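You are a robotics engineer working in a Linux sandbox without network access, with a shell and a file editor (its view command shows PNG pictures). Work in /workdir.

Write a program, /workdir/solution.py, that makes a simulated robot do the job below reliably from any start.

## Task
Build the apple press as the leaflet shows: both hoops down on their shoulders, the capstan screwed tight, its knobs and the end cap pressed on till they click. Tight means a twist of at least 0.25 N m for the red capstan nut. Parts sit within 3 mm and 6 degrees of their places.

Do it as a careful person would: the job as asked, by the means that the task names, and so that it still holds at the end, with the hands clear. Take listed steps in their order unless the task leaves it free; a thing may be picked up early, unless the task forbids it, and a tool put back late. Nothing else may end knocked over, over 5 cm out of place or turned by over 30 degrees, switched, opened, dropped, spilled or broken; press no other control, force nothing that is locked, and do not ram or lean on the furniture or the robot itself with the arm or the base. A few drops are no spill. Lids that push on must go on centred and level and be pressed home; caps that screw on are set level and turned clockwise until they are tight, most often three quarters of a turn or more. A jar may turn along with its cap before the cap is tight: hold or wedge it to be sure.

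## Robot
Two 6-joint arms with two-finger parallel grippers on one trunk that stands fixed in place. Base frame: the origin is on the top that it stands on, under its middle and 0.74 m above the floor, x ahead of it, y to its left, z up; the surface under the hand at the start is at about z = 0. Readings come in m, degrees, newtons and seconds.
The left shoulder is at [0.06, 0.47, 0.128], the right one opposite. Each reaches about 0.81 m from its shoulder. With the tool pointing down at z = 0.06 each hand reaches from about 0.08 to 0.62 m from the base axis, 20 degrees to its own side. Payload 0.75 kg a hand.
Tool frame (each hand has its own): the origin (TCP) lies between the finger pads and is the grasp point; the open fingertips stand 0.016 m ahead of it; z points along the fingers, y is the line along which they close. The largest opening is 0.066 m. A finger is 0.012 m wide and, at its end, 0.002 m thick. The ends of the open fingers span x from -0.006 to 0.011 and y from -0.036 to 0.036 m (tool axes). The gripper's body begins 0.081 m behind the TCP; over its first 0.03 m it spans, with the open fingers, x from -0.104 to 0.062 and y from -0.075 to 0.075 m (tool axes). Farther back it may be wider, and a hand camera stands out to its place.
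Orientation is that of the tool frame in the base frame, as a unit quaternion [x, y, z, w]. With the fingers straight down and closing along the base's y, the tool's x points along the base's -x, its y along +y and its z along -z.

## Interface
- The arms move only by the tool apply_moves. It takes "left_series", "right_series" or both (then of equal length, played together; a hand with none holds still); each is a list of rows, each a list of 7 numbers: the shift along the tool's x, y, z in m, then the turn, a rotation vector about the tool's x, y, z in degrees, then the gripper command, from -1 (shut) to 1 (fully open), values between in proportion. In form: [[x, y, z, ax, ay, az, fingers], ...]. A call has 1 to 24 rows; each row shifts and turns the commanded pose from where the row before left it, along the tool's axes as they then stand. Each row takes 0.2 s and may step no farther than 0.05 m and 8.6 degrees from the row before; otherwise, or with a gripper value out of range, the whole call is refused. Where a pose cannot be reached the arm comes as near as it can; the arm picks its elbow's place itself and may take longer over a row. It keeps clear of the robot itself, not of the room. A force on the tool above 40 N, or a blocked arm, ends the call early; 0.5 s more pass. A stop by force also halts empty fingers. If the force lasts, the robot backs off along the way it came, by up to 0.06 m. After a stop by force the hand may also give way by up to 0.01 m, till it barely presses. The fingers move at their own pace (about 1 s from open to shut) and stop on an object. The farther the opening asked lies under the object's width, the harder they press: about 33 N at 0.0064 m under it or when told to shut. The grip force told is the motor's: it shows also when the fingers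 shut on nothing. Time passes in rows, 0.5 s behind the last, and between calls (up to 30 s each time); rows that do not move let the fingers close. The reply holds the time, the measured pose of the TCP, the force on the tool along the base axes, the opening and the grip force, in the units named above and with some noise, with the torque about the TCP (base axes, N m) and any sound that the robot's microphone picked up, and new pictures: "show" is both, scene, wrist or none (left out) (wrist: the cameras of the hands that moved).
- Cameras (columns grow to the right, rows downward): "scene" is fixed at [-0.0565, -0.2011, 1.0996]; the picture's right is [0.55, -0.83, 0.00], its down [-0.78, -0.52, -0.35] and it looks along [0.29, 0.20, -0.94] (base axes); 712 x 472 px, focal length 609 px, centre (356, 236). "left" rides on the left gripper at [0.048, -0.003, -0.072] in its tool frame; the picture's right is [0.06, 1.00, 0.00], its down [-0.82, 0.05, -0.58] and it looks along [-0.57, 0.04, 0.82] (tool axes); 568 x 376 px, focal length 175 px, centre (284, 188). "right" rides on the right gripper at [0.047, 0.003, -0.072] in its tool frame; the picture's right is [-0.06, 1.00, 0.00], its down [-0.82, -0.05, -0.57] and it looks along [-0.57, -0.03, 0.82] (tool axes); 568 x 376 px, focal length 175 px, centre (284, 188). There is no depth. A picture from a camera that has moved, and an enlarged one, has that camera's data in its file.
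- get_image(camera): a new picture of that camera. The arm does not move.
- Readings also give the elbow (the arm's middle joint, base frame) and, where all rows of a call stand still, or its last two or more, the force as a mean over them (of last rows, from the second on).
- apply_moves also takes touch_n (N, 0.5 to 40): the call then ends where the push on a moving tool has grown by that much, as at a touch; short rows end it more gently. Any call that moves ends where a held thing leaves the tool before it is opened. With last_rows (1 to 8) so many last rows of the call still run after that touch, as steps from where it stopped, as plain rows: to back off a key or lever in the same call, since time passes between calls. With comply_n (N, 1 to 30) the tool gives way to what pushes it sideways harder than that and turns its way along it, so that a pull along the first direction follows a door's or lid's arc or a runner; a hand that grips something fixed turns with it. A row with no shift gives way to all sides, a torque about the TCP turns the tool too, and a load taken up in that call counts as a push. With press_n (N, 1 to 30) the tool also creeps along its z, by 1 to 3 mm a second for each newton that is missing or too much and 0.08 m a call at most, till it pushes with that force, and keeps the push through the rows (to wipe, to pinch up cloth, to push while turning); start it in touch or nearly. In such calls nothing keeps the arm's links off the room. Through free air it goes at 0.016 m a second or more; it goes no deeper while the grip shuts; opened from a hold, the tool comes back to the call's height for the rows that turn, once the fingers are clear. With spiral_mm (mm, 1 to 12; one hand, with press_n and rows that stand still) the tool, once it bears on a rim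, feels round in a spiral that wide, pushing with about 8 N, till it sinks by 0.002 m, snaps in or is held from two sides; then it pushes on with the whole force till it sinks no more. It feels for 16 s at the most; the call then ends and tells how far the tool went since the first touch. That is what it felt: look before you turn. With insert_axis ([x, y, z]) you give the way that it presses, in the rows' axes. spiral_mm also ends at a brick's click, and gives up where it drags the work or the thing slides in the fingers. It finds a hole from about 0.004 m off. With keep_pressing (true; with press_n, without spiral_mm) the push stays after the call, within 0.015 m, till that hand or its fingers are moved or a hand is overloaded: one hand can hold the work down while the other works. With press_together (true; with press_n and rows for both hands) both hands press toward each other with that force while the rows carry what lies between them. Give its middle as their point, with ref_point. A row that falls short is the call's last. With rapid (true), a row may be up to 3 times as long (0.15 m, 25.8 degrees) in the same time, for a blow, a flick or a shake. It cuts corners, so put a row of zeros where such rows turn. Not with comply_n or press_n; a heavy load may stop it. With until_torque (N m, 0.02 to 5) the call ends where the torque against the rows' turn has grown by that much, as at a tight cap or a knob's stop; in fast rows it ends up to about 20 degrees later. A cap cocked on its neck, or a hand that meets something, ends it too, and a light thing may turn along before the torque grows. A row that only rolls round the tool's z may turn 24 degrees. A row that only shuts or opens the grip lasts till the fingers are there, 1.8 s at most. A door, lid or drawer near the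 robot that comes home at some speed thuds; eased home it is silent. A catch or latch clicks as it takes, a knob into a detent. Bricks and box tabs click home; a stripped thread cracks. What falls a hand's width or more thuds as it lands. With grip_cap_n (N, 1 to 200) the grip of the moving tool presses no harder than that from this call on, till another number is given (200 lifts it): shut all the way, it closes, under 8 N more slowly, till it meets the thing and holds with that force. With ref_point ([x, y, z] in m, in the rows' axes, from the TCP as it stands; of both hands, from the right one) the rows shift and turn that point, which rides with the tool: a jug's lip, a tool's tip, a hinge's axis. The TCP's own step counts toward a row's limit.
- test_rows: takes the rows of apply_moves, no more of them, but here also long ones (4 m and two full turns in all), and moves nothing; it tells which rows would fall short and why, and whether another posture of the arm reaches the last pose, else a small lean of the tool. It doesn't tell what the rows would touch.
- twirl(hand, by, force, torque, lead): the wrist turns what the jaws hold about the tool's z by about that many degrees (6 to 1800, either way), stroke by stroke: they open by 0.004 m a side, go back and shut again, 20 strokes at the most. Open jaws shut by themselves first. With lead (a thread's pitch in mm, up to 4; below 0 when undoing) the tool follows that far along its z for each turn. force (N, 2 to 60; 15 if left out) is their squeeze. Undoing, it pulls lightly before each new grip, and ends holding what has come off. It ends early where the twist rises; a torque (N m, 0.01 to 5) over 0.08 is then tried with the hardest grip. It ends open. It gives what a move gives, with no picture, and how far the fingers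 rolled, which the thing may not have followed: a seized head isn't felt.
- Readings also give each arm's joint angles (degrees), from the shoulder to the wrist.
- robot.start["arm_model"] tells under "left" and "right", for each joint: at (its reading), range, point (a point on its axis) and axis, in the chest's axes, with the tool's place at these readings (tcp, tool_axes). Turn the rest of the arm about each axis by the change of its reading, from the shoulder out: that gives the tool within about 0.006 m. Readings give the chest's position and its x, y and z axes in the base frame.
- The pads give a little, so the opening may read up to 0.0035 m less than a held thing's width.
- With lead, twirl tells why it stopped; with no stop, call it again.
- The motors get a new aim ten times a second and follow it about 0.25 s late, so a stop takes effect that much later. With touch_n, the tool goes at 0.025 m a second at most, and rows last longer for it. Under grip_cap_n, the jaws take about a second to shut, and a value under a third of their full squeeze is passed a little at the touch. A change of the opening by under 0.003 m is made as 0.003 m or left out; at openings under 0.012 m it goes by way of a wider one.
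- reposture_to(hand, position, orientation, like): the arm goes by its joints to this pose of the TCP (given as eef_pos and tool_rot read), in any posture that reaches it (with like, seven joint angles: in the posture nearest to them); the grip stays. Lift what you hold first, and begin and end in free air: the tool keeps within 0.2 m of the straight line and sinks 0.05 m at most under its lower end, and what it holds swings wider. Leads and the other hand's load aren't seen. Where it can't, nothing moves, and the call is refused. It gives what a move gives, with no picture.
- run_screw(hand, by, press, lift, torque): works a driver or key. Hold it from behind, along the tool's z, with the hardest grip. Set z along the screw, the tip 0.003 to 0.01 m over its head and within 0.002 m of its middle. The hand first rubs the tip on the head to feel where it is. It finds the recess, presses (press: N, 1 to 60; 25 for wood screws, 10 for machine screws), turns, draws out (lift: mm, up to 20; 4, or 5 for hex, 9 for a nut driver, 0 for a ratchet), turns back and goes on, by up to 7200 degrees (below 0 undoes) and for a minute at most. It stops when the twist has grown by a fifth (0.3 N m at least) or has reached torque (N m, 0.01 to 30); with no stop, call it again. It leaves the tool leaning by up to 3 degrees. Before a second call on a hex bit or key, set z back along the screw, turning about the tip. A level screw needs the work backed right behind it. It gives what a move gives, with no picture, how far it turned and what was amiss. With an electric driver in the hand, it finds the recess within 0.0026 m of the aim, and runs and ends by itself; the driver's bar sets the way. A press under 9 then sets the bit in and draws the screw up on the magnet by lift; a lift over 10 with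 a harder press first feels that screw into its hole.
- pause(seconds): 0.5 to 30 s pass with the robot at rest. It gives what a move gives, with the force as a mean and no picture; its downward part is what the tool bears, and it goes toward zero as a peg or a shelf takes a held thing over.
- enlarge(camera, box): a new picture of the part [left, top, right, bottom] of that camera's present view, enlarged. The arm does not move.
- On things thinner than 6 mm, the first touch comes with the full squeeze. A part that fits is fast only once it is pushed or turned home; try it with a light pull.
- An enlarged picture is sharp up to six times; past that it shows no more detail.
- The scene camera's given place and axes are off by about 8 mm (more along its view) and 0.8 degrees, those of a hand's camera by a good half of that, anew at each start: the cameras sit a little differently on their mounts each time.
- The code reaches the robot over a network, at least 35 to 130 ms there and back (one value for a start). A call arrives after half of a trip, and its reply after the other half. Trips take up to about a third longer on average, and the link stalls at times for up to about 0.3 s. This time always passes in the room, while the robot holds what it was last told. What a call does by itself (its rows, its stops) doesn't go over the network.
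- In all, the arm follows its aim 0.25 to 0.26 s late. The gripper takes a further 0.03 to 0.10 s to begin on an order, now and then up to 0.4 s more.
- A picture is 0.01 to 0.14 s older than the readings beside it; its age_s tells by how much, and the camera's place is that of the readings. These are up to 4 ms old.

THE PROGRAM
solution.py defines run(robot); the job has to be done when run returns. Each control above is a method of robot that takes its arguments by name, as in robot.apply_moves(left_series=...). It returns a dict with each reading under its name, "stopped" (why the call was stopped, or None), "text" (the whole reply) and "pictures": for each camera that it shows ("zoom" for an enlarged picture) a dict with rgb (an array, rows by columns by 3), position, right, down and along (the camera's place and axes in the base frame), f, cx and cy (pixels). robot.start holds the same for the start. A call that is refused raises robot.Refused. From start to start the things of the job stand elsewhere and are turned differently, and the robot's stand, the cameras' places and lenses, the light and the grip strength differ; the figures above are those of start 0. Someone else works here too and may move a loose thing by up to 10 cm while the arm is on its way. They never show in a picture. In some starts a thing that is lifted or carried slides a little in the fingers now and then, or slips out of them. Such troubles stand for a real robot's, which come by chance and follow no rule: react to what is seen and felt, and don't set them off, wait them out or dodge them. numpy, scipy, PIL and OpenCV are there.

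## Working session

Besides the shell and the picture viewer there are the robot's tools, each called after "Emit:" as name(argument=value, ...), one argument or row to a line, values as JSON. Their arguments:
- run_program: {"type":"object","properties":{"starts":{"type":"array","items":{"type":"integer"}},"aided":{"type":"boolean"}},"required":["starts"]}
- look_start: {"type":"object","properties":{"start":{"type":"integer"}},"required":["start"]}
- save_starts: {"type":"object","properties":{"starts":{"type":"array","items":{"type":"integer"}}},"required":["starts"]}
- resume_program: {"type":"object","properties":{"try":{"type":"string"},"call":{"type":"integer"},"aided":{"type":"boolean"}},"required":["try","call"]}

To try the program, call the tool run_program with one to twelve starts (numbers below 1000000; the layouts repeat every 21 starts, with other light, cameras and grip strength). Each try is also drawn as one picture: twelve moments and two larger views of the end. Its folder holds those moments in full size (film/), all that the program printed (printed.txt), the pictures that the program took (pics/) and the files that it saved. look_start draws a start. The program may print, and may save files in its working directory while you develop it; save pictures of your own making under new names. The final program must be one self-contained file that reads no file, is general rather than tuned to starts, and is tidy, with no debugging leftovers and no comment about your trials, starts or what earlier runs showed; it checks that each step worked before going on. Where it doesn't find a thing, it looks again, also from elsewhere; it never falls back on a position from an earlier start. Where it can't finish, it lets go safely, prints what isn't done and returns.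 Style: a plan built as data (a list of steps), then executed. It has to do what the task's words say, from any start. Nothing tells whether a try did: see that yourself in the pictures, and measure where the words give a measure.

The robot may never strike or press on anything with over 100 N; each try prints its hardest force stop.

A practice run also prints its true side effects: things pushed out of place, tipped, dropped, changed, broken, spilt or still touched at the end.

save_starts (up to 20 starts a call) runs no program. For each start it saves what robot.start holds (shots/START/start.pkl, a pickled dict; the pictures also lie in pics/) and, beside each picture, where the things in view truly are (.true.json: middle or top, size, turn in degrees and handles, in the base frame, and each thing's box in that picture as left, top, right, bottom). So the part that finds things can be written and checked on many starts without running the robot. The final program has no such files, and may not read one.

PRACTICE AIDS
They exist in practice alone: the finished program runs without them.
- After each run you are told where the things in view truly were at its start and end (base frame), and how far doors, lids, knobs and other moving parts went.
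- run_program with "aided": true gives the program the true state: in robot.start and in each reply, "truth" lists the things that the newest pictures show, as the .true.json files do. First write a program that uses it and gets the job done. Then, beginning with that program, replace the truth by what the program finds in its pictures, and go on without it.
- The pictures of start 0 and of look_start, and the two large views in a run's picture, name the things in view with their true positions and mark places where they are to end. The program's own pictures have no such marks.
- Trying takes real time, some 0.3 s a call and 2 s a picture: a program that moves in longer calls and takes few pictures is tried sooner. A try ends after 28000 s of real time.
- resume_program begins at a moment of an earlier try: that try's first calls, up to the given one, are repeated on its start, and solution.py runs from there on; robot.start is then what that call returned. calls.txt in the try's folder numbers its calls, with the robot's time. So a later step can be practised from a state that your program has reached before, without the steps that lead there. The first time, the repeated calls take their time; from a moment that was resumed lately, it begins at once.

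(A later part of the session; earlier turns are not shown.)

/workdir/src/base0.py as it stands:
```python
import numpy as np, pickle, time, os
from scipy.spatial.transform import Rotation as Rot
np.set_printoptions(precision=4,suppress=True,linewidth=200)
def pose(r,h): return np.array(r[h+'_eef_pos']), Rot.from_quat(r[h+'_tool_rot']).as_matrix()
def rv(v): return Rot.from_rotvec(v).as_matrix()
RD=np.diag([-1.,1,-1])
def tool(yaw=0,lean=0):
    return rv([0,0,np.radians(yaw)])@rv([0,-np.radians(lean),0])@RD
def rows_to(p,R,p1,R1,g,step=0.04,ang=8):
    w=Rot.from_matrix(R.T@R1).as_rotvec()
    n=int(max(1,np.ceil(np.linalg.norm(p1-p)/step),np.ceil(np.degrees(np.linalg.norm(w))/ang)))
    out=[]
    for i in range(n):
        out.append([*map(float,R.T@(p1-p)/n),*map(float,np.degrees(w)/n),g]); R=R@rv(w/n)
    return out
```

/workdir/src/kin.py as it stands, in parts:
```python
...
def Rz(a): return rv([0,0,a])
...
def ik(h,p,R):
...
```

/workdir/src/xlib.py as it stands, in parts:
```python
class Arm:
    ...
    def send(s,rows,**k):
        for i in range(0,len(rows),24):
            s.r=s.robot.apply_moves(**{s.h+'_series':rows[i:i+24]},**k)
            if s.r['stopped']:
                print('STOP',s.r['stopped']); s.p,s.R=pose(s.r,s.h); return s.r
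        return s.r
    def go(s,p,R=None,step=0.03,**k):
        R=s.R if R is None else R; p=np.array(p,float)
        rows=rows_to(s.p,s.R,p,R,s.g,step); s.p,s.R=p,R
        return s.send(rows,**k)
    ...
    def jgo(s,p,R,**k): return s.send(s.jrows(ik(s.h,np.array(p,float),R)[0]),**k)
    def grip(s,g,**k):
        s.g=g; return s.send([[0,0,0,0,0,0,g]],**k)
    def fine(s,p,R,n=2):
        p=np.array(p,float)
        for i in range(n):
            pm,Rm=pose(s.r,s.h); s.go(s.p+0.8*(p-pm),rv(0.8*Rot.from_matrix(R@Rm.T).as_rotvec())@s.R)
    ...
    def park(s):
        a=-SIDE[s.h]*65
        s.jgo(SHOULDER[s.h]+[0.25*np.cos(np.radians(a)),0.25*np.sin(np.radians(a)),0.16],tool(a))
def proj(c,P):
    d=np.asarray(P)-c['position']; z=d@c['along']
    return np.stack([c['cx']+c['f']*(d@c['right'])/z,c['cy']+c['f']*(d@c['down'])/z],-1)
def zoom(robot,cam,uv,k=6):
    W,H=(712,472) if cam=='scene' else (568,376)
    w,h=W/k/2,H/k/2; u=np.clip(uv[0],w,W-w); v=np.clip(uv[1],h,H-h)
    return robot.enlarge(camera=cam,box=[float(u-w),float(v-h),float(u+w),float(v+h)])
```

Emit:
run_program(
  starts=[0],
  aided=true,
)

```text
start 0: the program ran to its end; ended at 16 s after 27 calls; force stops 0; side effects: none; picture: runs/005_start0/film.png
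truly, at the start (base frame, m): red press pan middle [0.336, -0.022, 0.086], turned -89.0 degrees; oak stave middle [0.291, 0.377, 0.049], turned -13.0 degrees; oak stave middle [0.496, 0.286, 0.049], turned 32.0 degrees; oak stave middle [0.088, 0.23, 0.049], turned -15.0 degrees; oak stave middle [0.067, 0.296, 0.049], turned -106.0 degrees; oak stave middle [0.506, 0.059, 0.049], turned -46.0 degrees; oak stave middle [0.443, 0.221, 0.049], turned 20.0 degrees; oak stave middle [0.437, 0.367, 0.049], turned -173.0 degrees; oak stave middle [0.089, 0.177, 0.049], turned 21.0 degrees; steel drain plate middle [0.392, -0.188, 0.009], turned -73.0 degrees; black hoop middle [0.193, -0.344, 0.009], turned -8.0 degrees; silver hoop middle [0.601, 0.279, 0.007], turned 1.0 degrees; wooden press plate middle [0.164, 0.034, 0.014], turned -90.0 degrees; round beech block middle [0.399, 0.153, 0.014], turned -130.0 degrees; round beech block middle [0.52, 0.153, 0.014], turned 174.0 degrees; brass thrust washer middle [0.316, -0.403, 0.005], turned -103.0 degrees
truly, at the end (base frame, m): red press pan middle [0.336, -0.022, 0.086], turned -89.0 degrees; oak stave middle [0.291, 0.377, 0.049], turned -13.0 degrees; oak stave middle [0.496, 0.286, 0.049], turned 32.0 degrees; oak stave middle [0.088, 0.23, 0.049], turned -15.0 degrees; oak stave middle [0.067, 0.296, 0.049], turned -106.0 degrees; oak stave middle [0.506, 0.059, 0.049], turned -46.0 degrees; oak stave middle [0.443, 0.221, 0.049], turned 20.0 degrees; oak stave middle [0.437, 0.367, 0.049], turned -173.0 degrees; oak stave middle [0.089, 0.177, 0.049], turned 21.0 degrees; steel drain plate middle [0.392, -0.188, 0.009], turned -73.0 degrees; black hoop middle [0.193, -0.344, 0.009], turned -8.0 degrees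; silver hoop middle [0.601, 0.279, 0.007], turned 1.0 degrees; wooden press plate middle [0.164, 0.034, 0.014], turned -90.0 degrees; round beech block middle [0.399, 0.153, 0.014], turned -130.0 degrees; round beech block middle [0.52, 0.153, 0.014], turned 174.0 degrees; brass thrust washer middle [0.316, -0.403, 0.005], turned -103.0 degrees
{'name': 'red press pan', 'centre': [0.336, -0.022, 0.086], 'size': [0.184, 0.205, 0.172], 'yaw': -89.0, 'tilt': 0, 'foot_top_z': [0.0, 0.172]}
{'name': 'oak stave', 'centre': [0.291, 0.377, 0.049], 'size': [0.032, 0.019, 0.097], 'yaw': -13.0, 'tilt': 0, 'foot_top_z': [0.0, 0.097]}
{'name': 'oak stave', 'centre': [0.496, 0.286, 0.049], 'size': [0.032, 0.019, 0.097], 'yaw': 32.0, 'tilt': 0, 'foot_top_z': [0.0, 0.097]}
{'name': 'oak stave', 'centre': [0.088, 0.23, 0.049], 'size': [0.032, 0.019, 0.097], 'yaw': -15.0, 'tilt': 0, 'foot_top_z': [0.0, 0.097]}
{'name': 'oak stave', 'centre': [0.067, 0.296, 0.049], 'size': [0.032, 0.019, 0.097], 'yaw': -106.0, 'tilt': 0, 'foot_top_z': [0.0, 0.097]}
{'name': 'oak stave', 'centre': [0.506, 0.059, 0.049], 'size': [0.032, 0.019, 0.097], 'yaw': -46.0, 'tilt': 0, 'foot_top_z': [0.0, 0.097]}
{'name': 'oak stave', 'centre': [0.443, 0.221, 0.049], 'size': [0.032, 0.019, 0.097], 'yaw': 20.0, 'tilt': 0, 'foot_top_z': [0.0, 0.097]}
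{'name': 'oak stave', 'centre': [0.437, 0.367, 0.049], 'size': [0.032, 0.019, 0.097], 'yaw': -173.0, 'tilt': 0, 'foot_top_z': [0.0, 0.097]}
{'name': 'oak stave', 'centre': [0.089, 0.177, 0.049], 'size': [0.032, 0.019, 0.097], 'yaw': 21.0, 'tilt': 0, 'foot_top_z': [0.0, 0.097]}
{'name': 'steel drain plate', 'centre': [0.392, -0.188, 0.009], 'size': [0.082, 0.082, 0.018], 'yaw': -73.0, 'tilt': 0, 'foot_top_z': [0.0, 0.018]}
{'name': 'black hoop', 'centre': [0.193, -0.344, 0.009], 'size': [0.13, 0.13, 0.018], 'yaw': -8.0, 'tilt': 0, 'foot_top_z': [0.0, 0.018]}
{'name': 'silver hoop', 'centre': [0.601, 0.279, 0.007], 'size': [0.122, 0.122, 0.013], 'yaw': 1.0, 'tilt': 0, 'foot_top_z': [0.0, 0.013]}
{'name': 'wooden press plate', 'centre': [0.164, 0.034, 0.014], 'size': [0.081, 0.079, 0.028], 'yaw': -90.0, 'tilt': 0, 'foot_top_z': [0.0, 0.028]}
{'name': 'round beech block', 'centre': [0.399, 0.153, 0.014], 'size': [0.048, 0.048, 0.028], 'yaw': -130.0, 'tilt': 0, 'foot_top_z': [0.0, 0.028]}
{'name': 'round beech block', 'centre': [0.52, 0.153, 0.014], 'size': [0.048, 0.048, 0.028], 'yaw': 174.0, 'tilt': 0, 'foot_top_z': [0.0, 0.028]}
{'name': 'brass thrust washer', 'centre': [0.316, -0.403, 0.005], 'size': [0.034, 0.032, 0.009], 'yaw': -103.0, 'tilt': 0, 'foot_top_z': [0.0, 0.009]}
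```

```bash
cd /workdir; ls runs/005_start0/pics | grep png | tr '\n' ' '; cat > mont.py <<'E'
import sys
from PIL import Image
out=sys.argv[1]; cols=int(sys.argv[2]); fs=sys.argv[3:]; crop=None; sc=1
while fs[0][0]=='-':
    o=fs.pop(0)
    if o[1]=='c': crop=[int(x) for x in o[2:].split(',')]
    if o[1]=='s': sc=float(o[2:])
ims=[Image.open(f).convert('RGB') for f in fs]
if crop: ims=[i.crop(crop) for i in ims]
if sc!=1: ims=[i.resize((int(i.width*sc),int(i.height*sc)),Image.LANCZOS) for i in ims]
w=max(i.width for i in ims); h=max(i.height for i in ims)
rows=(len(ims)+cols-1)//cols
M=Image.new('RGB',(w*cols,h*rows))
for k,i in enumerate(ims): M.paste(i,((k%cols)*w,(k//cols)*h))
M.save(out)
E
f=($(ls runs/005_start0/pics/*zoom.png)); python3 mont.py pics/m.png 4 -c180,60,540,420 ${f[@]:1:9} ${f[@]:12:1} ${f[@]:13:1} ${f[@]:15:5}
```

```text
000_left.png 000_right.png 000_scene.png 008_scene.png 009_zoom.png 010_zoom.png 011_zoom.png 012_zoom.png 013_zoom.png 014_zoom.png 015_zoom.png 016_zoom.png 017_zoom.png 018_zoom.png 019_zoom.png 020_zoom.png 021_zoom.png 022_zoom.png 023_zoom.png 024_zoom.png 025_zoom.png 026_zoom.png 027_zoom.png 028_zoom.png 029_zoom.png 
```

View /workdir/pics/m.png

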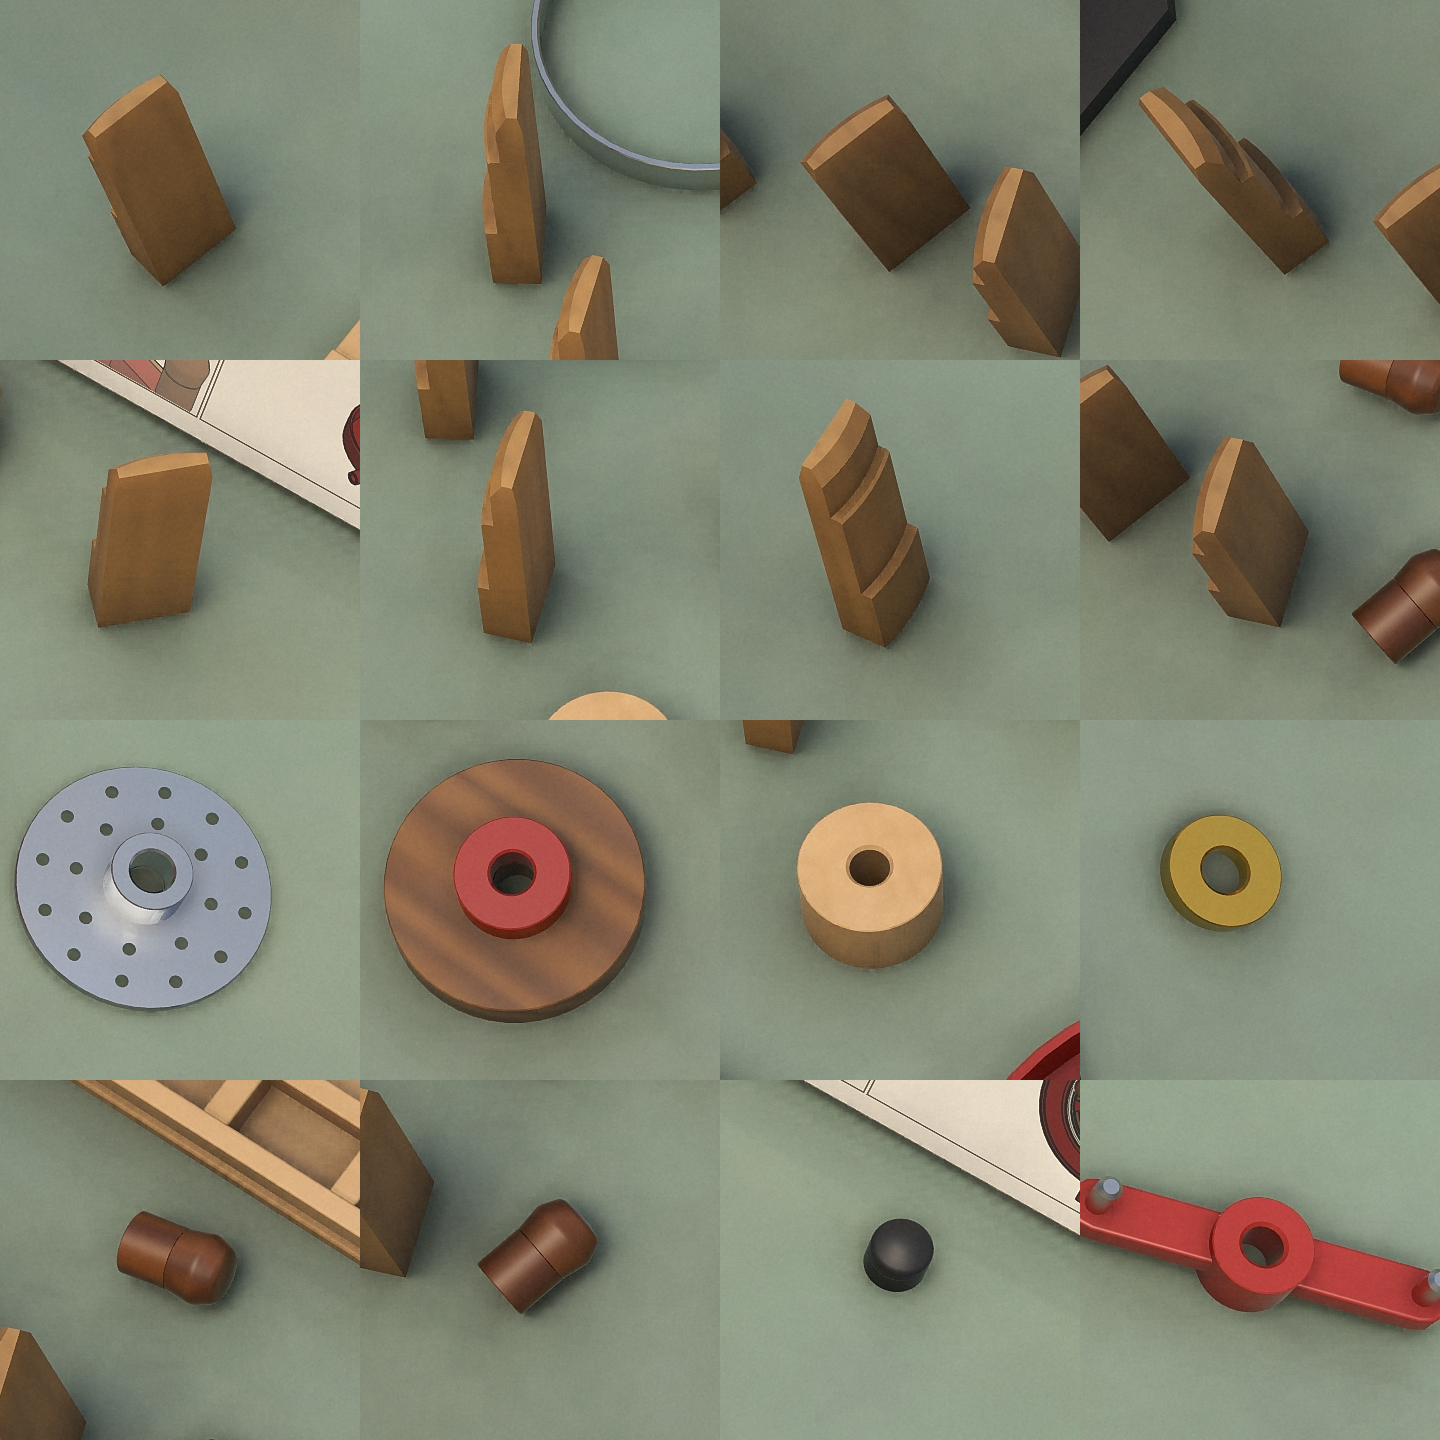

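```bash
cd /workdir; cat src/base0.py src/kin.py src/xlib.py > solution.py; cat >> solution.py <<'E'
LOG=[]
def snap(robot,a,cam,uv=None,k=1,tag=''):
    r=robot.get_image(camera=cam) if uv is None else zoom(robot,cam,uv,k)
    c=list(r['pictures'].values())[0]
    LOG.append(dict(tag=tag,cam=cam,pic=c,r={k:v for k,v in a.r.items() if k!='pictures'},h=a.h,truth=r.get('truth')))
    return c
def run(robot):
    L,R=Arm(robot,'left'),Arm(robot,'right')
    for a in (L,R):
        a.go([*a.p[:2],0.28]); a.park()
    c=snap(robot,L,'scene')
    # gripper seen square-on by the scene camera
    P=np.array([0.35,0.05,0.42]); v=P-c['position']; v/=np.linalg.norm(v)
    z=np.array([0.55,-0.83,0]); z-=v*(z@v); z/=np.linalg.norm(z)
    for roll in (0,90,170):
        x=v; Rm=np.stack([x,np.cross(z,x),z],1)@Rz(np.radians(roll))
        print(np.degrees(ik('left',P,Rm)[0]))
        L.jgo(P,Rm); L.fine(P,Rm,1)
        snap(robot,L,'scene',proj(c,P-0.09*z),2.2,'grip'); snap(robot,L,'scene',proj(c,P-0.035*z),5,'grip')
        if roll==0:
            snap(robot,L,'left',tag='fing')
            L.grip(-1); snap(robot,L,'scene',proj(c,P-0.035*z),5,'gripshut'); snap(robot,L,'left',tag='fing'); L.grip(1)
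    L.park()
    pan=np.array([0.346,-0.022,0])
    for a in (R,L):
        az=a.az(pan); u=np.array([np.cos(np.radians(az)),np.sin(np.radians(az)),0])
        for back,zz,lean,yaw in ((0.1,0.25,10,0),(0.03,0.22,20,0),(0.06,0.2,0,0),(0.07,0.2,0,60),(0.07,0.2,0,-60),(0.07,0.2,0,130),(0.0,0.2,35,0)):
            p=pan-back*u+[0,0,zz]; a.jgo(p,tool(az+yaw,lean)); a.fine(p,tool(az+yaw,lean),1)
            cc=snap(robot,a,a.h,tag='pan'); snap(robot,a,a.h,proj(cc,pan+[0,0,0.04]),2.2,'panz')
        a.go(a.p+[0,0,0.04]-0.08*u); a.park()
    pickle.dump(LOG,open('log.pkl','wb'))
E
```

```text
(no output)
```

Emit:
run_program(
  starts=[0],
)

```text
start 0: the program ran to its end; ended at 108 s after 91 calls; force stops 0; side effects: none; picture: runs/006_start0/film.png
truly, at the start (base frame, m): red press pan middle [0.336, -0.022, 0.086], turned -89.0 degrees; oak stave middle [0.291, 0.377, 0.049], turned -13.0 degrees; oak stave middle [0.496, 0.286, 0.049], turned 32.0 degrees; oak stave middle [0.088, 0.23, 0.049], turned -15.0 degrees; oak stave middle [0.067, 0.296, 0.049], turned -106.0 degrees; oak stave middle [0.506, 0.059, 0.049], turned -46.0 degrees; oak stave middle [0.443, 0.221, 0.049], turned 20.0 degrees; oak stave middle [0.437, 0.367, 0.049], turned -173.0 degrees; oak stave middle [0.089, 0.177, 0.049], turned 21.0 degrees; steel drain plate middle [0.392, -0.188, 0.009], turned -73.0 degrees; black hoop middle [0.193, -0.344, 0.009], turned -8.0 degrees; silver hoop middle [0.601, 0.279, 0.007], turned 1.0 degrees; wooden press plate middle [0.164, 0.034, 0.014], turned -90.0 degrees; round beech block middle [0.399, 0.153, 0.014], turned -130.0 degrees; round beech block middle [0.52, 0.153, 0.014], turned 174.0 degrees; brass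 thrust washer middle [0.316, -0.403, 0.005], turned -103.0 degrees
truly, at the end (base frame, m): red press pan middle [0.336, -0.022, 0.086], turned -89.0 degrees; oak stave middle [0.291, 0.377, 0.049], turned -13.0 degrees; oak stave middle [0.496, 0.286, 0.049], turned 32.0 degrees; oak stave middle [0.088, 0.23, 0.049], turned -15.0 degrees; oak stave middle [0.067, 0.296, 0.049], turned -106.0 degrees; oak stave middle [0.506, 0.059, 0.049], turned -46.0 degrees; oak stave middle [0.443, 0.221, 0.049], turned 20.0 degrees; oak stave middle [0.437, 0.367, 0.049], turned -173.0 degrees; oak stave middle [0.089, 0.177, 0.049], turned 21.0 degrees; steel drain plate middle [0.392, -0.188, 0.009], turned -73.0 degrees; black hoop middle [0.193, -0.344, 0.009], turned -8.0 degrees; silver hoop middle [0.601, 0.279, 0.007], turned 1.0 degrees; wooden press plate middle [0.164, 0.034, 0.014], turned -90.0 degrees; round beech block middle [0.399, 0.153, 0.014], turned -130.0 degrees; round beech block middle [0.52, 0.153, 0.014], turned 174.0 degrees; brass thrust washer middle [0.316, -0.403, 0.005], turned -103.0 degrees
[ 54.2828  -9.2445 102.4436 145.4534   4.9246 179.3891]
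[ 54.2828  -9.2445 102.4436 145.4534   4.9246  89.3891]
[ 54.2828  -9.2445 102.4436 145.4534   4.9246   9.3891]
```

```bash
cd /workdir; f=($(ls runs/006_start0/pics/*.png)); echo ${#f[@]}; python3 mont.py pics/m.png 2 ${f[@]:4:2} ${f[@]:9:4}; python3 mont.py pics/m2.png 3 ${f[@]:6:1} ${f[@]:8:1} ${f[@]:13:4}
```

```text
41
```

View /workdir/pics/m.png

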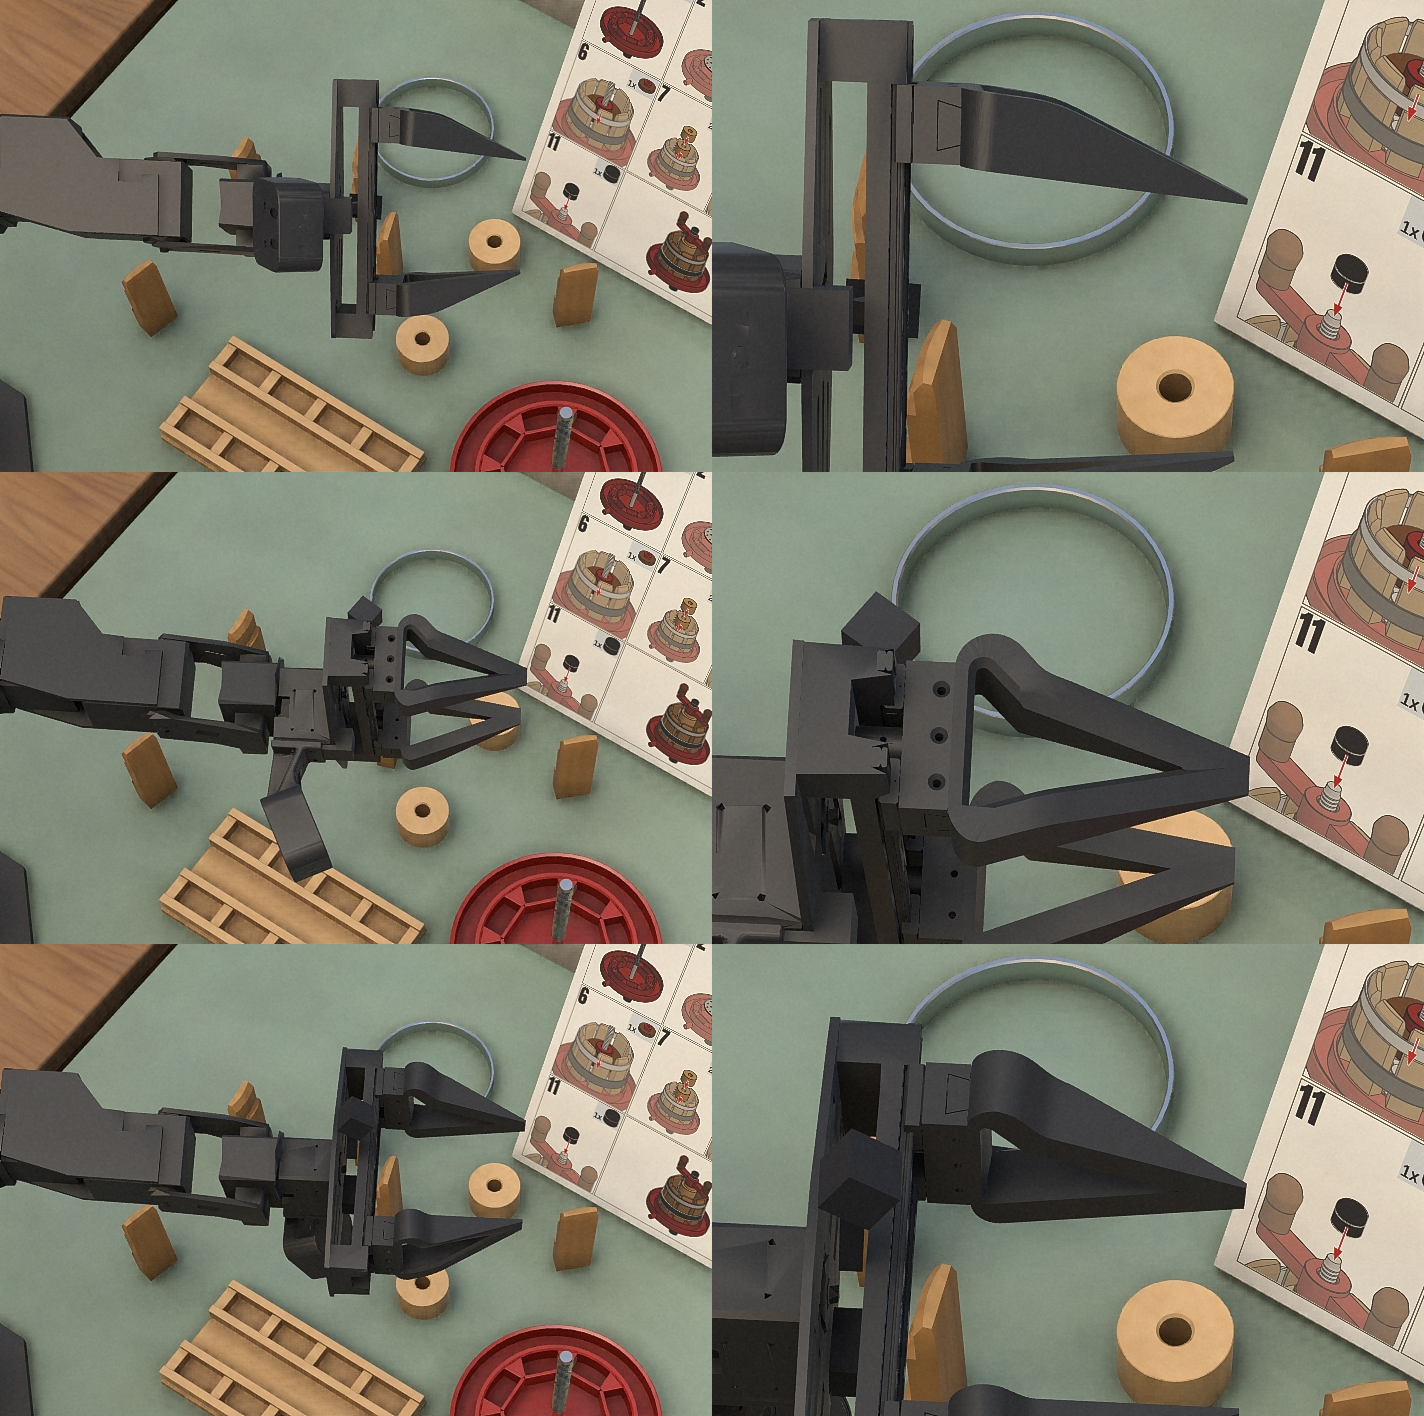

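View /workdir/pics/m2.png

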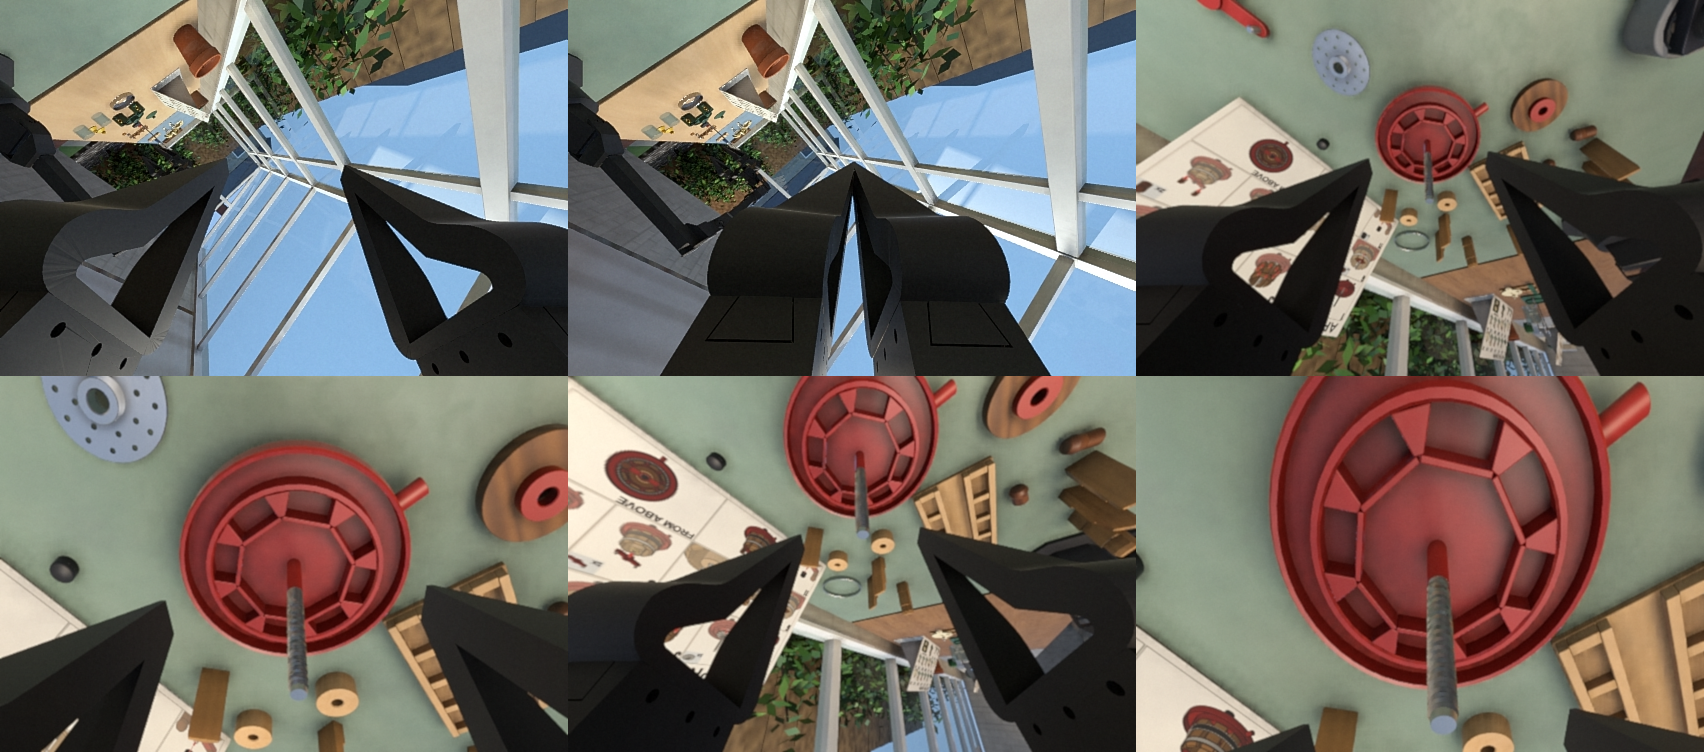

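```bash
cd /workdir; f=($(ls runs/006_start0/pics/*.png)); python3 mont.py pics/m.png 2 -s1.4 ${f[28]} ${f[30]} ${f[32]} ${f[38]}; ls runs/005_start0/pics/009_zoom.png
```

```text
runs/005_start0/pics/009_zoom.png
```

View /workdir/pics/m.png

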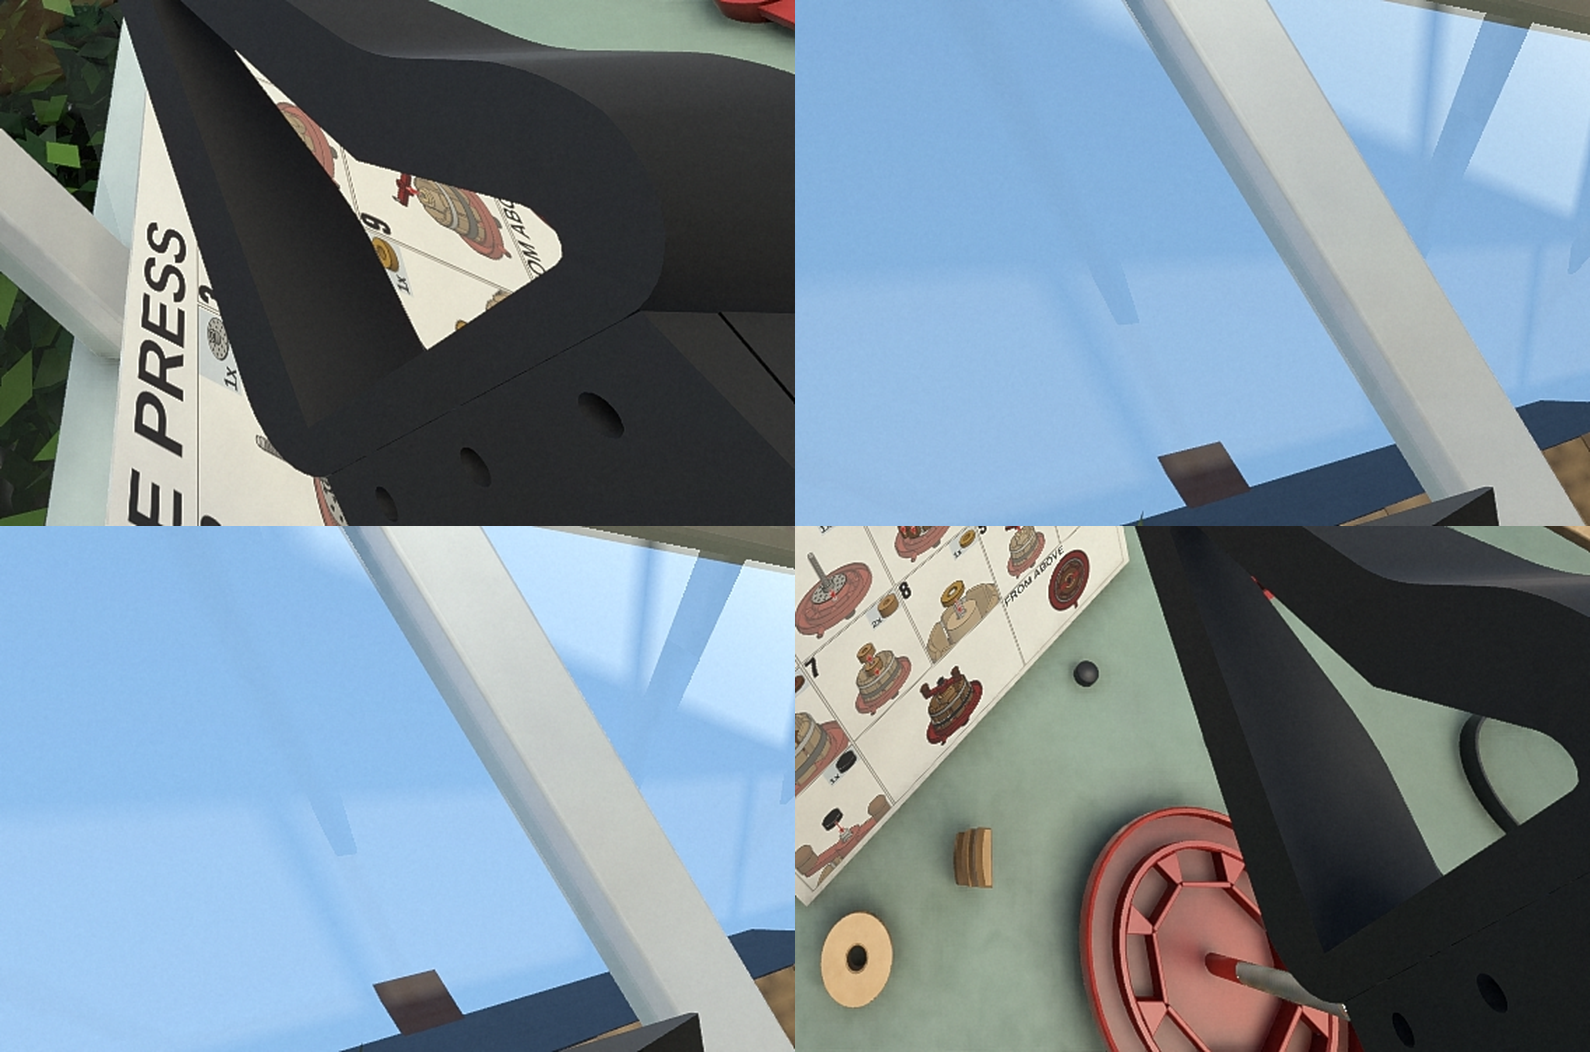

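View /workdir/runs/005_start0/pics/009_zoom.png

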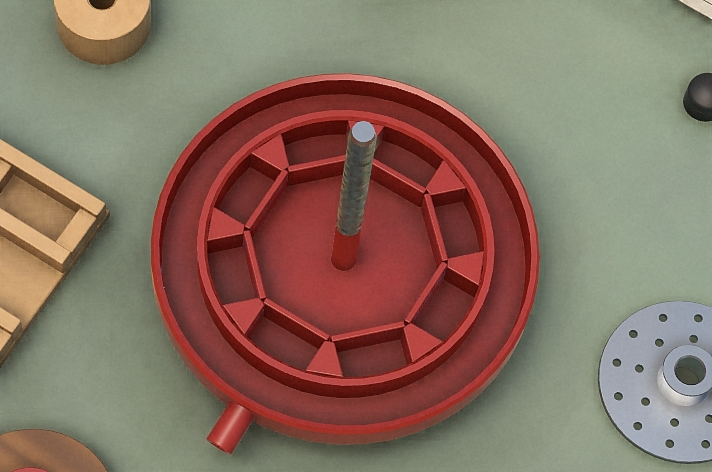

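```bash
cd /workdir; cat >> src/xlib.py <<'E'
LO=np.radians([-170,-100,16,-170,8,-170]); HI=np.radians([170,68,175,170,122,170])
def ok(h,p,R):
    q,L=ik(h,np.array(p,float),R); return L<0.603 and (q>LO).all() and (q<HI).all()
LOG=[]
def snap(robot,a,cam,uv=None,k=1,tag='',**kw):
    r=robot.get_image(camera=cam) if uv is None else zoom(robot,cam,uv,k)
    c=list(r['pictures'].values())[0]
    LOG.append(dict(tag=tag,cam=cam,pic=c,r={k:v for k,v in a.r.items() if k!='pictures'},h=a.h,truth=r.get('truth'),cmd=(a.p,a.R),**kw))
    return c
def campic(a):
    p,R=pose(a.r,a.h); p0,R0=pose(a.robot.start,a.h); c=a.robot.start['pictures'][a.h]
    return dict(position=p+R@R0.T@(c['position']-p0),f=c['f'],cx=c['cx'],cy=c['cy'],**{k:R@R0.T@c[k] for k in('right','down','along')})
E
cat src/base0.py src/kin.py src/xlib.py > solution.py; cat >> solution.py <<'E'
def run(robot):
    rng=np.random.default_rng(1)
    L,R=Arm(robot,'left'),Arm(robot,'right')
    for a in (L,R):
        a.go([*a.p[:2],max(a.p[2],0.25)]); a.park()
    c=snap(robot,L,'scene',tag='scene'); truth=LOG[-1]['truth']
    pan=np.array([t for t in truth if 'pan' in t['name']][0]['centre'])*[1,1,0]+[0.01,0,0]
    snap(robot,L,'scene',proj(c,pan+[0,0,0.04]),4,'pan')
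    for a in (L,R):
        n=0
        while n<22:
            az=a.az(pan); yaw=rng.uniform(-160,160); lean=rng.uniform(-15,35) if n%2 else 0
            Rm=tool(az+yaw,lean); look=Rm@np.array([-0.25,0,1]); look/=np.linalg.norm(look)
            p=pan+[0,0,0.03]-look*rng.uniform(0.17,0.3)+rng.normal(0,0.03,3)
            if p[2]<0.215 or not ok(a.h,p,Rm): continue
            n+=1
            a.jgo(p,Rm); a.send([[0,0,0,0,0,0,1]]*2)
            snap(robot,a,a.h,proj(campic(a),pan+[0,0,0.04]),1.8,'pan')
        a.park()
        snap(robot,a,a.h,[284,200],2,'fing'); a.grip(0); snap(robot,a,a.h,[284,200],2,'fing'); a.grip(-1); snap(robot,a,a.h,[284,200],2,'fing'); a.grip(1)
    pickle.dump(LOG,open('log.pkl','wb'))
E
```

```text
(no output)
```

Emit:
run_program(
  starts=[4,6,8],
  aided=true,
)

```text
start 4: the program ran to its end; ended at 193 s after 154 calls; force stops 0; side effects: none; picture: runs/007_start4/film.png
truly, at the start (base frame, m): red press pan middle [0.345, 0.01, 0.086], turned -90.0 degrees; oak stave middle [0.022, 0.102, 0.049], turned -141.0 degrees; oak stave middle [0.436, 0.432, 0.049], turned 138.0 degrees; oak stave middle [0.15, -0.025, 0.049], turned 89.0 degrees; oak stave middle [0.206, 0.067, 0.049], turned 64.0 degrees; oak stave middle [0.115, 0.072, 0.049], turned 31.0 degrees; oak stave middle [0.435, 0.196, 0.049], turned -164.0 degrees; oak stave middle [0.219, 0.383, 0.049], turned 170.0 degrees; oak stave middle [0.109, 0.123, 0.049], turned -141.0 degrees; steel drain plate middle [0.435, -0.23, 0.009], turned -96.0 degrees; black hoop middle [0.163, -0.301, 0.009], turned 145.0 degrees; silver hoop middle [0.427, 0.301, 0.007], turned -92.0 degrees; wooden press plate middle [0.312, -0.159, 0.014],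 turned 3.0 degrees; round beech block middle [0.343, 0.442, 0.014], turned 85.0 degrees; round beech block middle [0.493, -0.052, 0.014], turned -20.0 degrees; brass thrust washer middle [0.491, 0.2, 0.005], turned -7.0 degrees
truly, at the end (base frame, m): red press pan middle [0.345, 0.01, 0.086], turned -90.0 degrees; oak stave middle [0.022, 0.102, 0.049], turned -141.0 degrees; oak stave middle [0.436, 0.432, 0.049], turned 138.0 degrees; oak stave middle [0.15, -0.025, 0.049], turned 89.0 degrees; oak stave middle [0.206, 0.067, 0.049], turned 64.0 degrees; oak stave middle [0.115, 0.072, 0.049], turned 31.0 degrees; oak stave middle [0.435, 0.196, 0.049], turned -164.0 degrees; oak stave middle [0.219, 0.383, 0.049], turned 170.0 degrees; oak stave middle [0.109, 0.123, 0.049], turned -141.0 degrees; steel drain plate middle [0.435, -0.23, 0.009], turned -96.0 degrees; black hoop middle [0.163, -0.301, 0.009], turned 145.0 degrees; silver hoop middle [0.427, 0.301, 0.007], turned -92.0 degrees; wooden press plate middle [0.312, -0.159, 0.014], turned 3.0 degrees; round beech block middle [0.343, 0.442, 0.014], turned 85.0 degrees; round beech block middle [0.493, -0.052, 0.014], turned -20.0 degrees; brass thrust washer middle [0.491, 0.2, 0.005], turned -7.0 degrees

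start 6: the program ran to its end; ended at 209 s after 160 calls; force stops 0; side effects: none; picture: runs/007_start6/film.png
truly, at the start (base frame, m): red press pan middle [0.245, -0.04, 0.086], turned -90.0 degrees; oak stave middle [-0.051, 0.302, 0.049], turned -18.0 degrees; oak stave middle [0.04, 0.267, 0.049], turned -88.0 degrees; oak stave middle [0.056, 0.176, 0.049], turned -70.0 degrees; oak stave middle [0.263, 0.12, 0.049], turned -153.0 degrees; oak stave middle [0.308, 0.174, 0.049], turned 66.0 degrees; oak stave middle [0.153, 0.254, 0.057], turned -72.0 degrees; oak stave middle [0.406, 0.058, 0.049], turned 126.0 degrees; oak stave middle [0.409, -0.113, 0.049], turned -97.0 degrees; steel drain plate middle [0.145, -0.208, 0.009], turned -86.0 degrees; black hoop middle [0.265, -0.355, 0.009], turned 67.0 degrees; silver hoop middle [0.44, 0.287, 0.007], turned 37.0 degrees; wooden press plate middle [0.3, -0.204, 0.014], turned -86.0 degrees; round beech block middle [0.212, 0.349, 0.014], turned 116.0 degrees; round beech block middle [0.338, 0.101, 0.014], turned 140.0 degrees; brass thrust washer middle [0.1, -0.109, 0.005], turned 82.0 degrees
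truly, at the end (base frame, m): red press pan middle [0.245, -0.04, 0.086], turned -90.0 degrees; oak stave middle [-0.051, 0.302, 0.049], turned -18.0 degrees; oak stave middle [0.04, 0.267, 0.049], turned -88.0 degrees; oak stave middle [0.056, 0.176, 0.049], turned -70.0 degrees; oak stave middle [0.263, 0.12, 0.049], turned -153.0 degrees; oak stave middle [0.308, 0.174, 0.049], turned 66.0 degrees; oak stave middle [0.153, 0.254, 0.057], turned -72.0 degrees; oak stave middle [0.406, 0.058, 0.049], turned 126.0 degrees; oak stave middle [0.409, -0.113, 0.049], turned -97.0 degrees; steel drain plate middle [0.145, -0.208, 0.009], turned -86.0 degrees; black hoop middle [0.265, -0.355, 0.009], turned 67.0 degrees; silver hoop middle [0.44, 0.287, 0.007], turned 37.0 degrees; wooden press plate middle [0.3, -0.204, 0.014], turned -86.0 degrees; round beech block middle [0.212, 0.349, 0.014], turned 116.0 degrees; round beech block middle [0.338, 0.101, 0.014], turned 140.0 degrees; brass thrust washer middle [0.1, -0.109, 0.005], turned 82.0 degrees

start 8: the program ran to its end; ended at 182 s after 156 calls; force stops 0; side effects: none; picture: runs/007_start8/film.png
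truly, at the start (base frame, m): red press pan middle [0.354, -0.038, 0.086], turned -87.0 degrees; oak stave middle [0.093, 0.292, 0.049], turned 178.0 degrees; oak stave middle [0.504, 0.085, 0.049], turned -107.0 degrees; oak stave middle [0.128, 0.025, 0.049], turned 130.0 degrees; oak stave middle [0.161, 0.169, 0.049], turned 5.0 degrees; oak stave middle [0.042, 0.17, 0.049], turned -79.0 degrees; oak stave middle [0.522, -0.024, 0.049], turned 68.0 degrees; oak stave middle [0.291, 0.17, 0.057], turned -90.0 degrees; oak stave middle [0.083, 0.239, 0.049], turned 52.0 degrees; steel drain plate middle [0.477, -0.256, 0.009], turned 93.0 degrees; black hoop middle [0.352, -0.376, 0.009], turned -89.0 degrees; silver hoop middle [0.471, 0.3, 0.007], turned -96.0 degrees; wooden press plate middle [0.333, -0.244, 0.014], turned -81.0 degrees; round beech block middle [0.418, 0.109, 0.014], turned 100.0 degrees; round beech block middle [0.516, 0.185, 0.014], turned -94.0 degrees; brass thrust washer middle [0.183, -0.128, 0.005], turned -69.0 degrees
truly, at the end (base frame, m): red press pan middle [0.354, -0.038, 0.086], turned -87.0 degrees; oak stave middle [0.093, 0.292, 0.049], turned 178.0 degrees; oak stave middle [0.504, 0.085, 0.049], turned -107.0 degrees; oak stave middle [0.128, 0.025, 0.049], turned 130.0 degrees; oak stave middle [0.161, 0.169, 0.049], turned 5.0 degrees; oak stave middle [0.042, 0.17, 0.049], turned -79.0 degrees; oak stave middle [0.522, -0.024, 0.049], turned 68.0 degrees; oak stave middle [0.291, 0.17, 0.057], turned -90.0 degrees; oak stave middle [0.083, 0.239, 0.049], turned 52.0 degrees; steel drain plate middle [0.477, -0.256, 0.009], turned 93.0 degrees; black hoop middle [0.352, -0.376, 0.009], turned -89.0 degrees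; silver hoop middle [0.471, 0.3, 0.007], turned -96.0 degrees; wooden press plate middle [0.333, -0.244, 0.014], turned -81.0 degrees; round beech block middle [0.418, 0.109, 0.014], turned 100.0 degrees; round beech block middle [0.516, 0.185, 0.014], turned -94.0 degrees; brass thrust washer middle [0.183, -0.128, 0.005], turned -69.0 degrees
```

```bash
cd /workdir; ls -l --time-style=full-iso runs/007*/log.pkl runs/007*/solution.py; df -h /workdir | tail -1; cat src/base0.py src/kin.py src/xlib.py > dev.py; python3 - <<'E'
from dev import *
import cv2
for s in (4,6,8):
    LOG=pickle.load(open(f'runs/007_start{s}/log.pkl','rb'))
    for h in ('left','right'):
        prev=None; D=[];S=[]
        for e in LOG:
            if e['tag']=='pan' and e['cam']==h:
                qc=ik(h,*e['cmd'])[0]; qm=ik(h,*pose(e['r'],h))[0]
                if prev is not None: D.append(np.degrees(qc-qm)); S.append(np.degrees(qc-prev))
                prev=qc
        D=np.array(D);S=np.array(S)
        print(s,h,'pos',np.array([np.median(D[S[:,j]>3,j]) for j in range(6)]).round(2),'neg',np.array([np.median(D[S[:,j]<-3,j]) for j in range(6)]).round(2),'sd',np.array([np.std(D[S[:,j]>3,j]) for j in range(6)]).round(2))
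    if s==4:
        ims=[e['pic']['rgb'] for e in LOG if e['tag']=='pan' and e['cam']=='left'][:6]
        cv2.imwrite('pics/m.png',np.vstack([np.hstack(ims[:3]),np.hstack(ims[3:])])[...,::-1])
E
```

```text
-rw-r--r-- 1 agent agent 34420539 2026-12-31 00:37:17.472858566 +0000 runs/007_start4/log.pkl
-rw-r--r-- 1 agent agent     5716 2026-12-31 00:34:40.025819792 +0000 runs/007_start4/solution.py
-rw-r--r-- 1 agent agent 34420225 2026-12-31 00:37:37.092859283 +0000 runs/007_start6/log.pkl
-rw-r--r-- 1 agent agent     5716 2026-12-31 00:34:40.808698925 +0000 runs/007_start6/solution.py
-rw-r--r-- 1 agent agent 34420251 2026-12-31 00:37:10.848858324 +0000 runs/007_start8/log.pkl
-rw-r--r-- 1 agent agent     5716 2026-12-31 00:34:40.208322501 +0000 runs/007_start8/solution.py
/dev/vda        252G  1.7G   80G   3% /
4 left pos [ 0.03  0.6  -0.32 -0.1   0.51  0.21] neg [-0.12 -0.37 -0.95  0.12  0.31 -0.32] sd [0.22 0.49 0.38 0.24 0.64 0.25]
4 right pos [-0.05 -0.75  0.4   0.5  -0.96  0.12] neg [-0.29 -0.74  1.6   0.58 -0.26 -0.34] sd [0.14 0.69 0.59 0.17 0.69 0.21]
6 left pos [ 0.29 -0.38 -1.09  0.27  2.44  0.04] neg [-0.12 -1.44 -1.65  0.11  2.23 -0.28] sd [0.07 0.45 0.5  0.13 0.56 0.5 ]
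6 right pos [-0.02 -0.05  0.11  0.78 -0.1   0.26] neg [-0.38 -0.96 -0.47  0.6  -0.08 -0.3 ] sd [0.2  0.33 0.32 0.16 0.43 0.15]
8 left pos [-0.09  0.59  0.15  0.19  0.04  0.31] neg [-0.22 -0.69 -0.65  0.3  -0.06 -0.21] sd [0.17 0.66 0.33 0.19 0.64 0.33]
8 right pos [0.03 0.31 0.36 0.24 0.23 0.3 ] neg [-0.23 -0.95 -0.58  0.08 -0.18 -0.43] sd [0.15 0.68 0.39 0.09 0.67 0.16]
```

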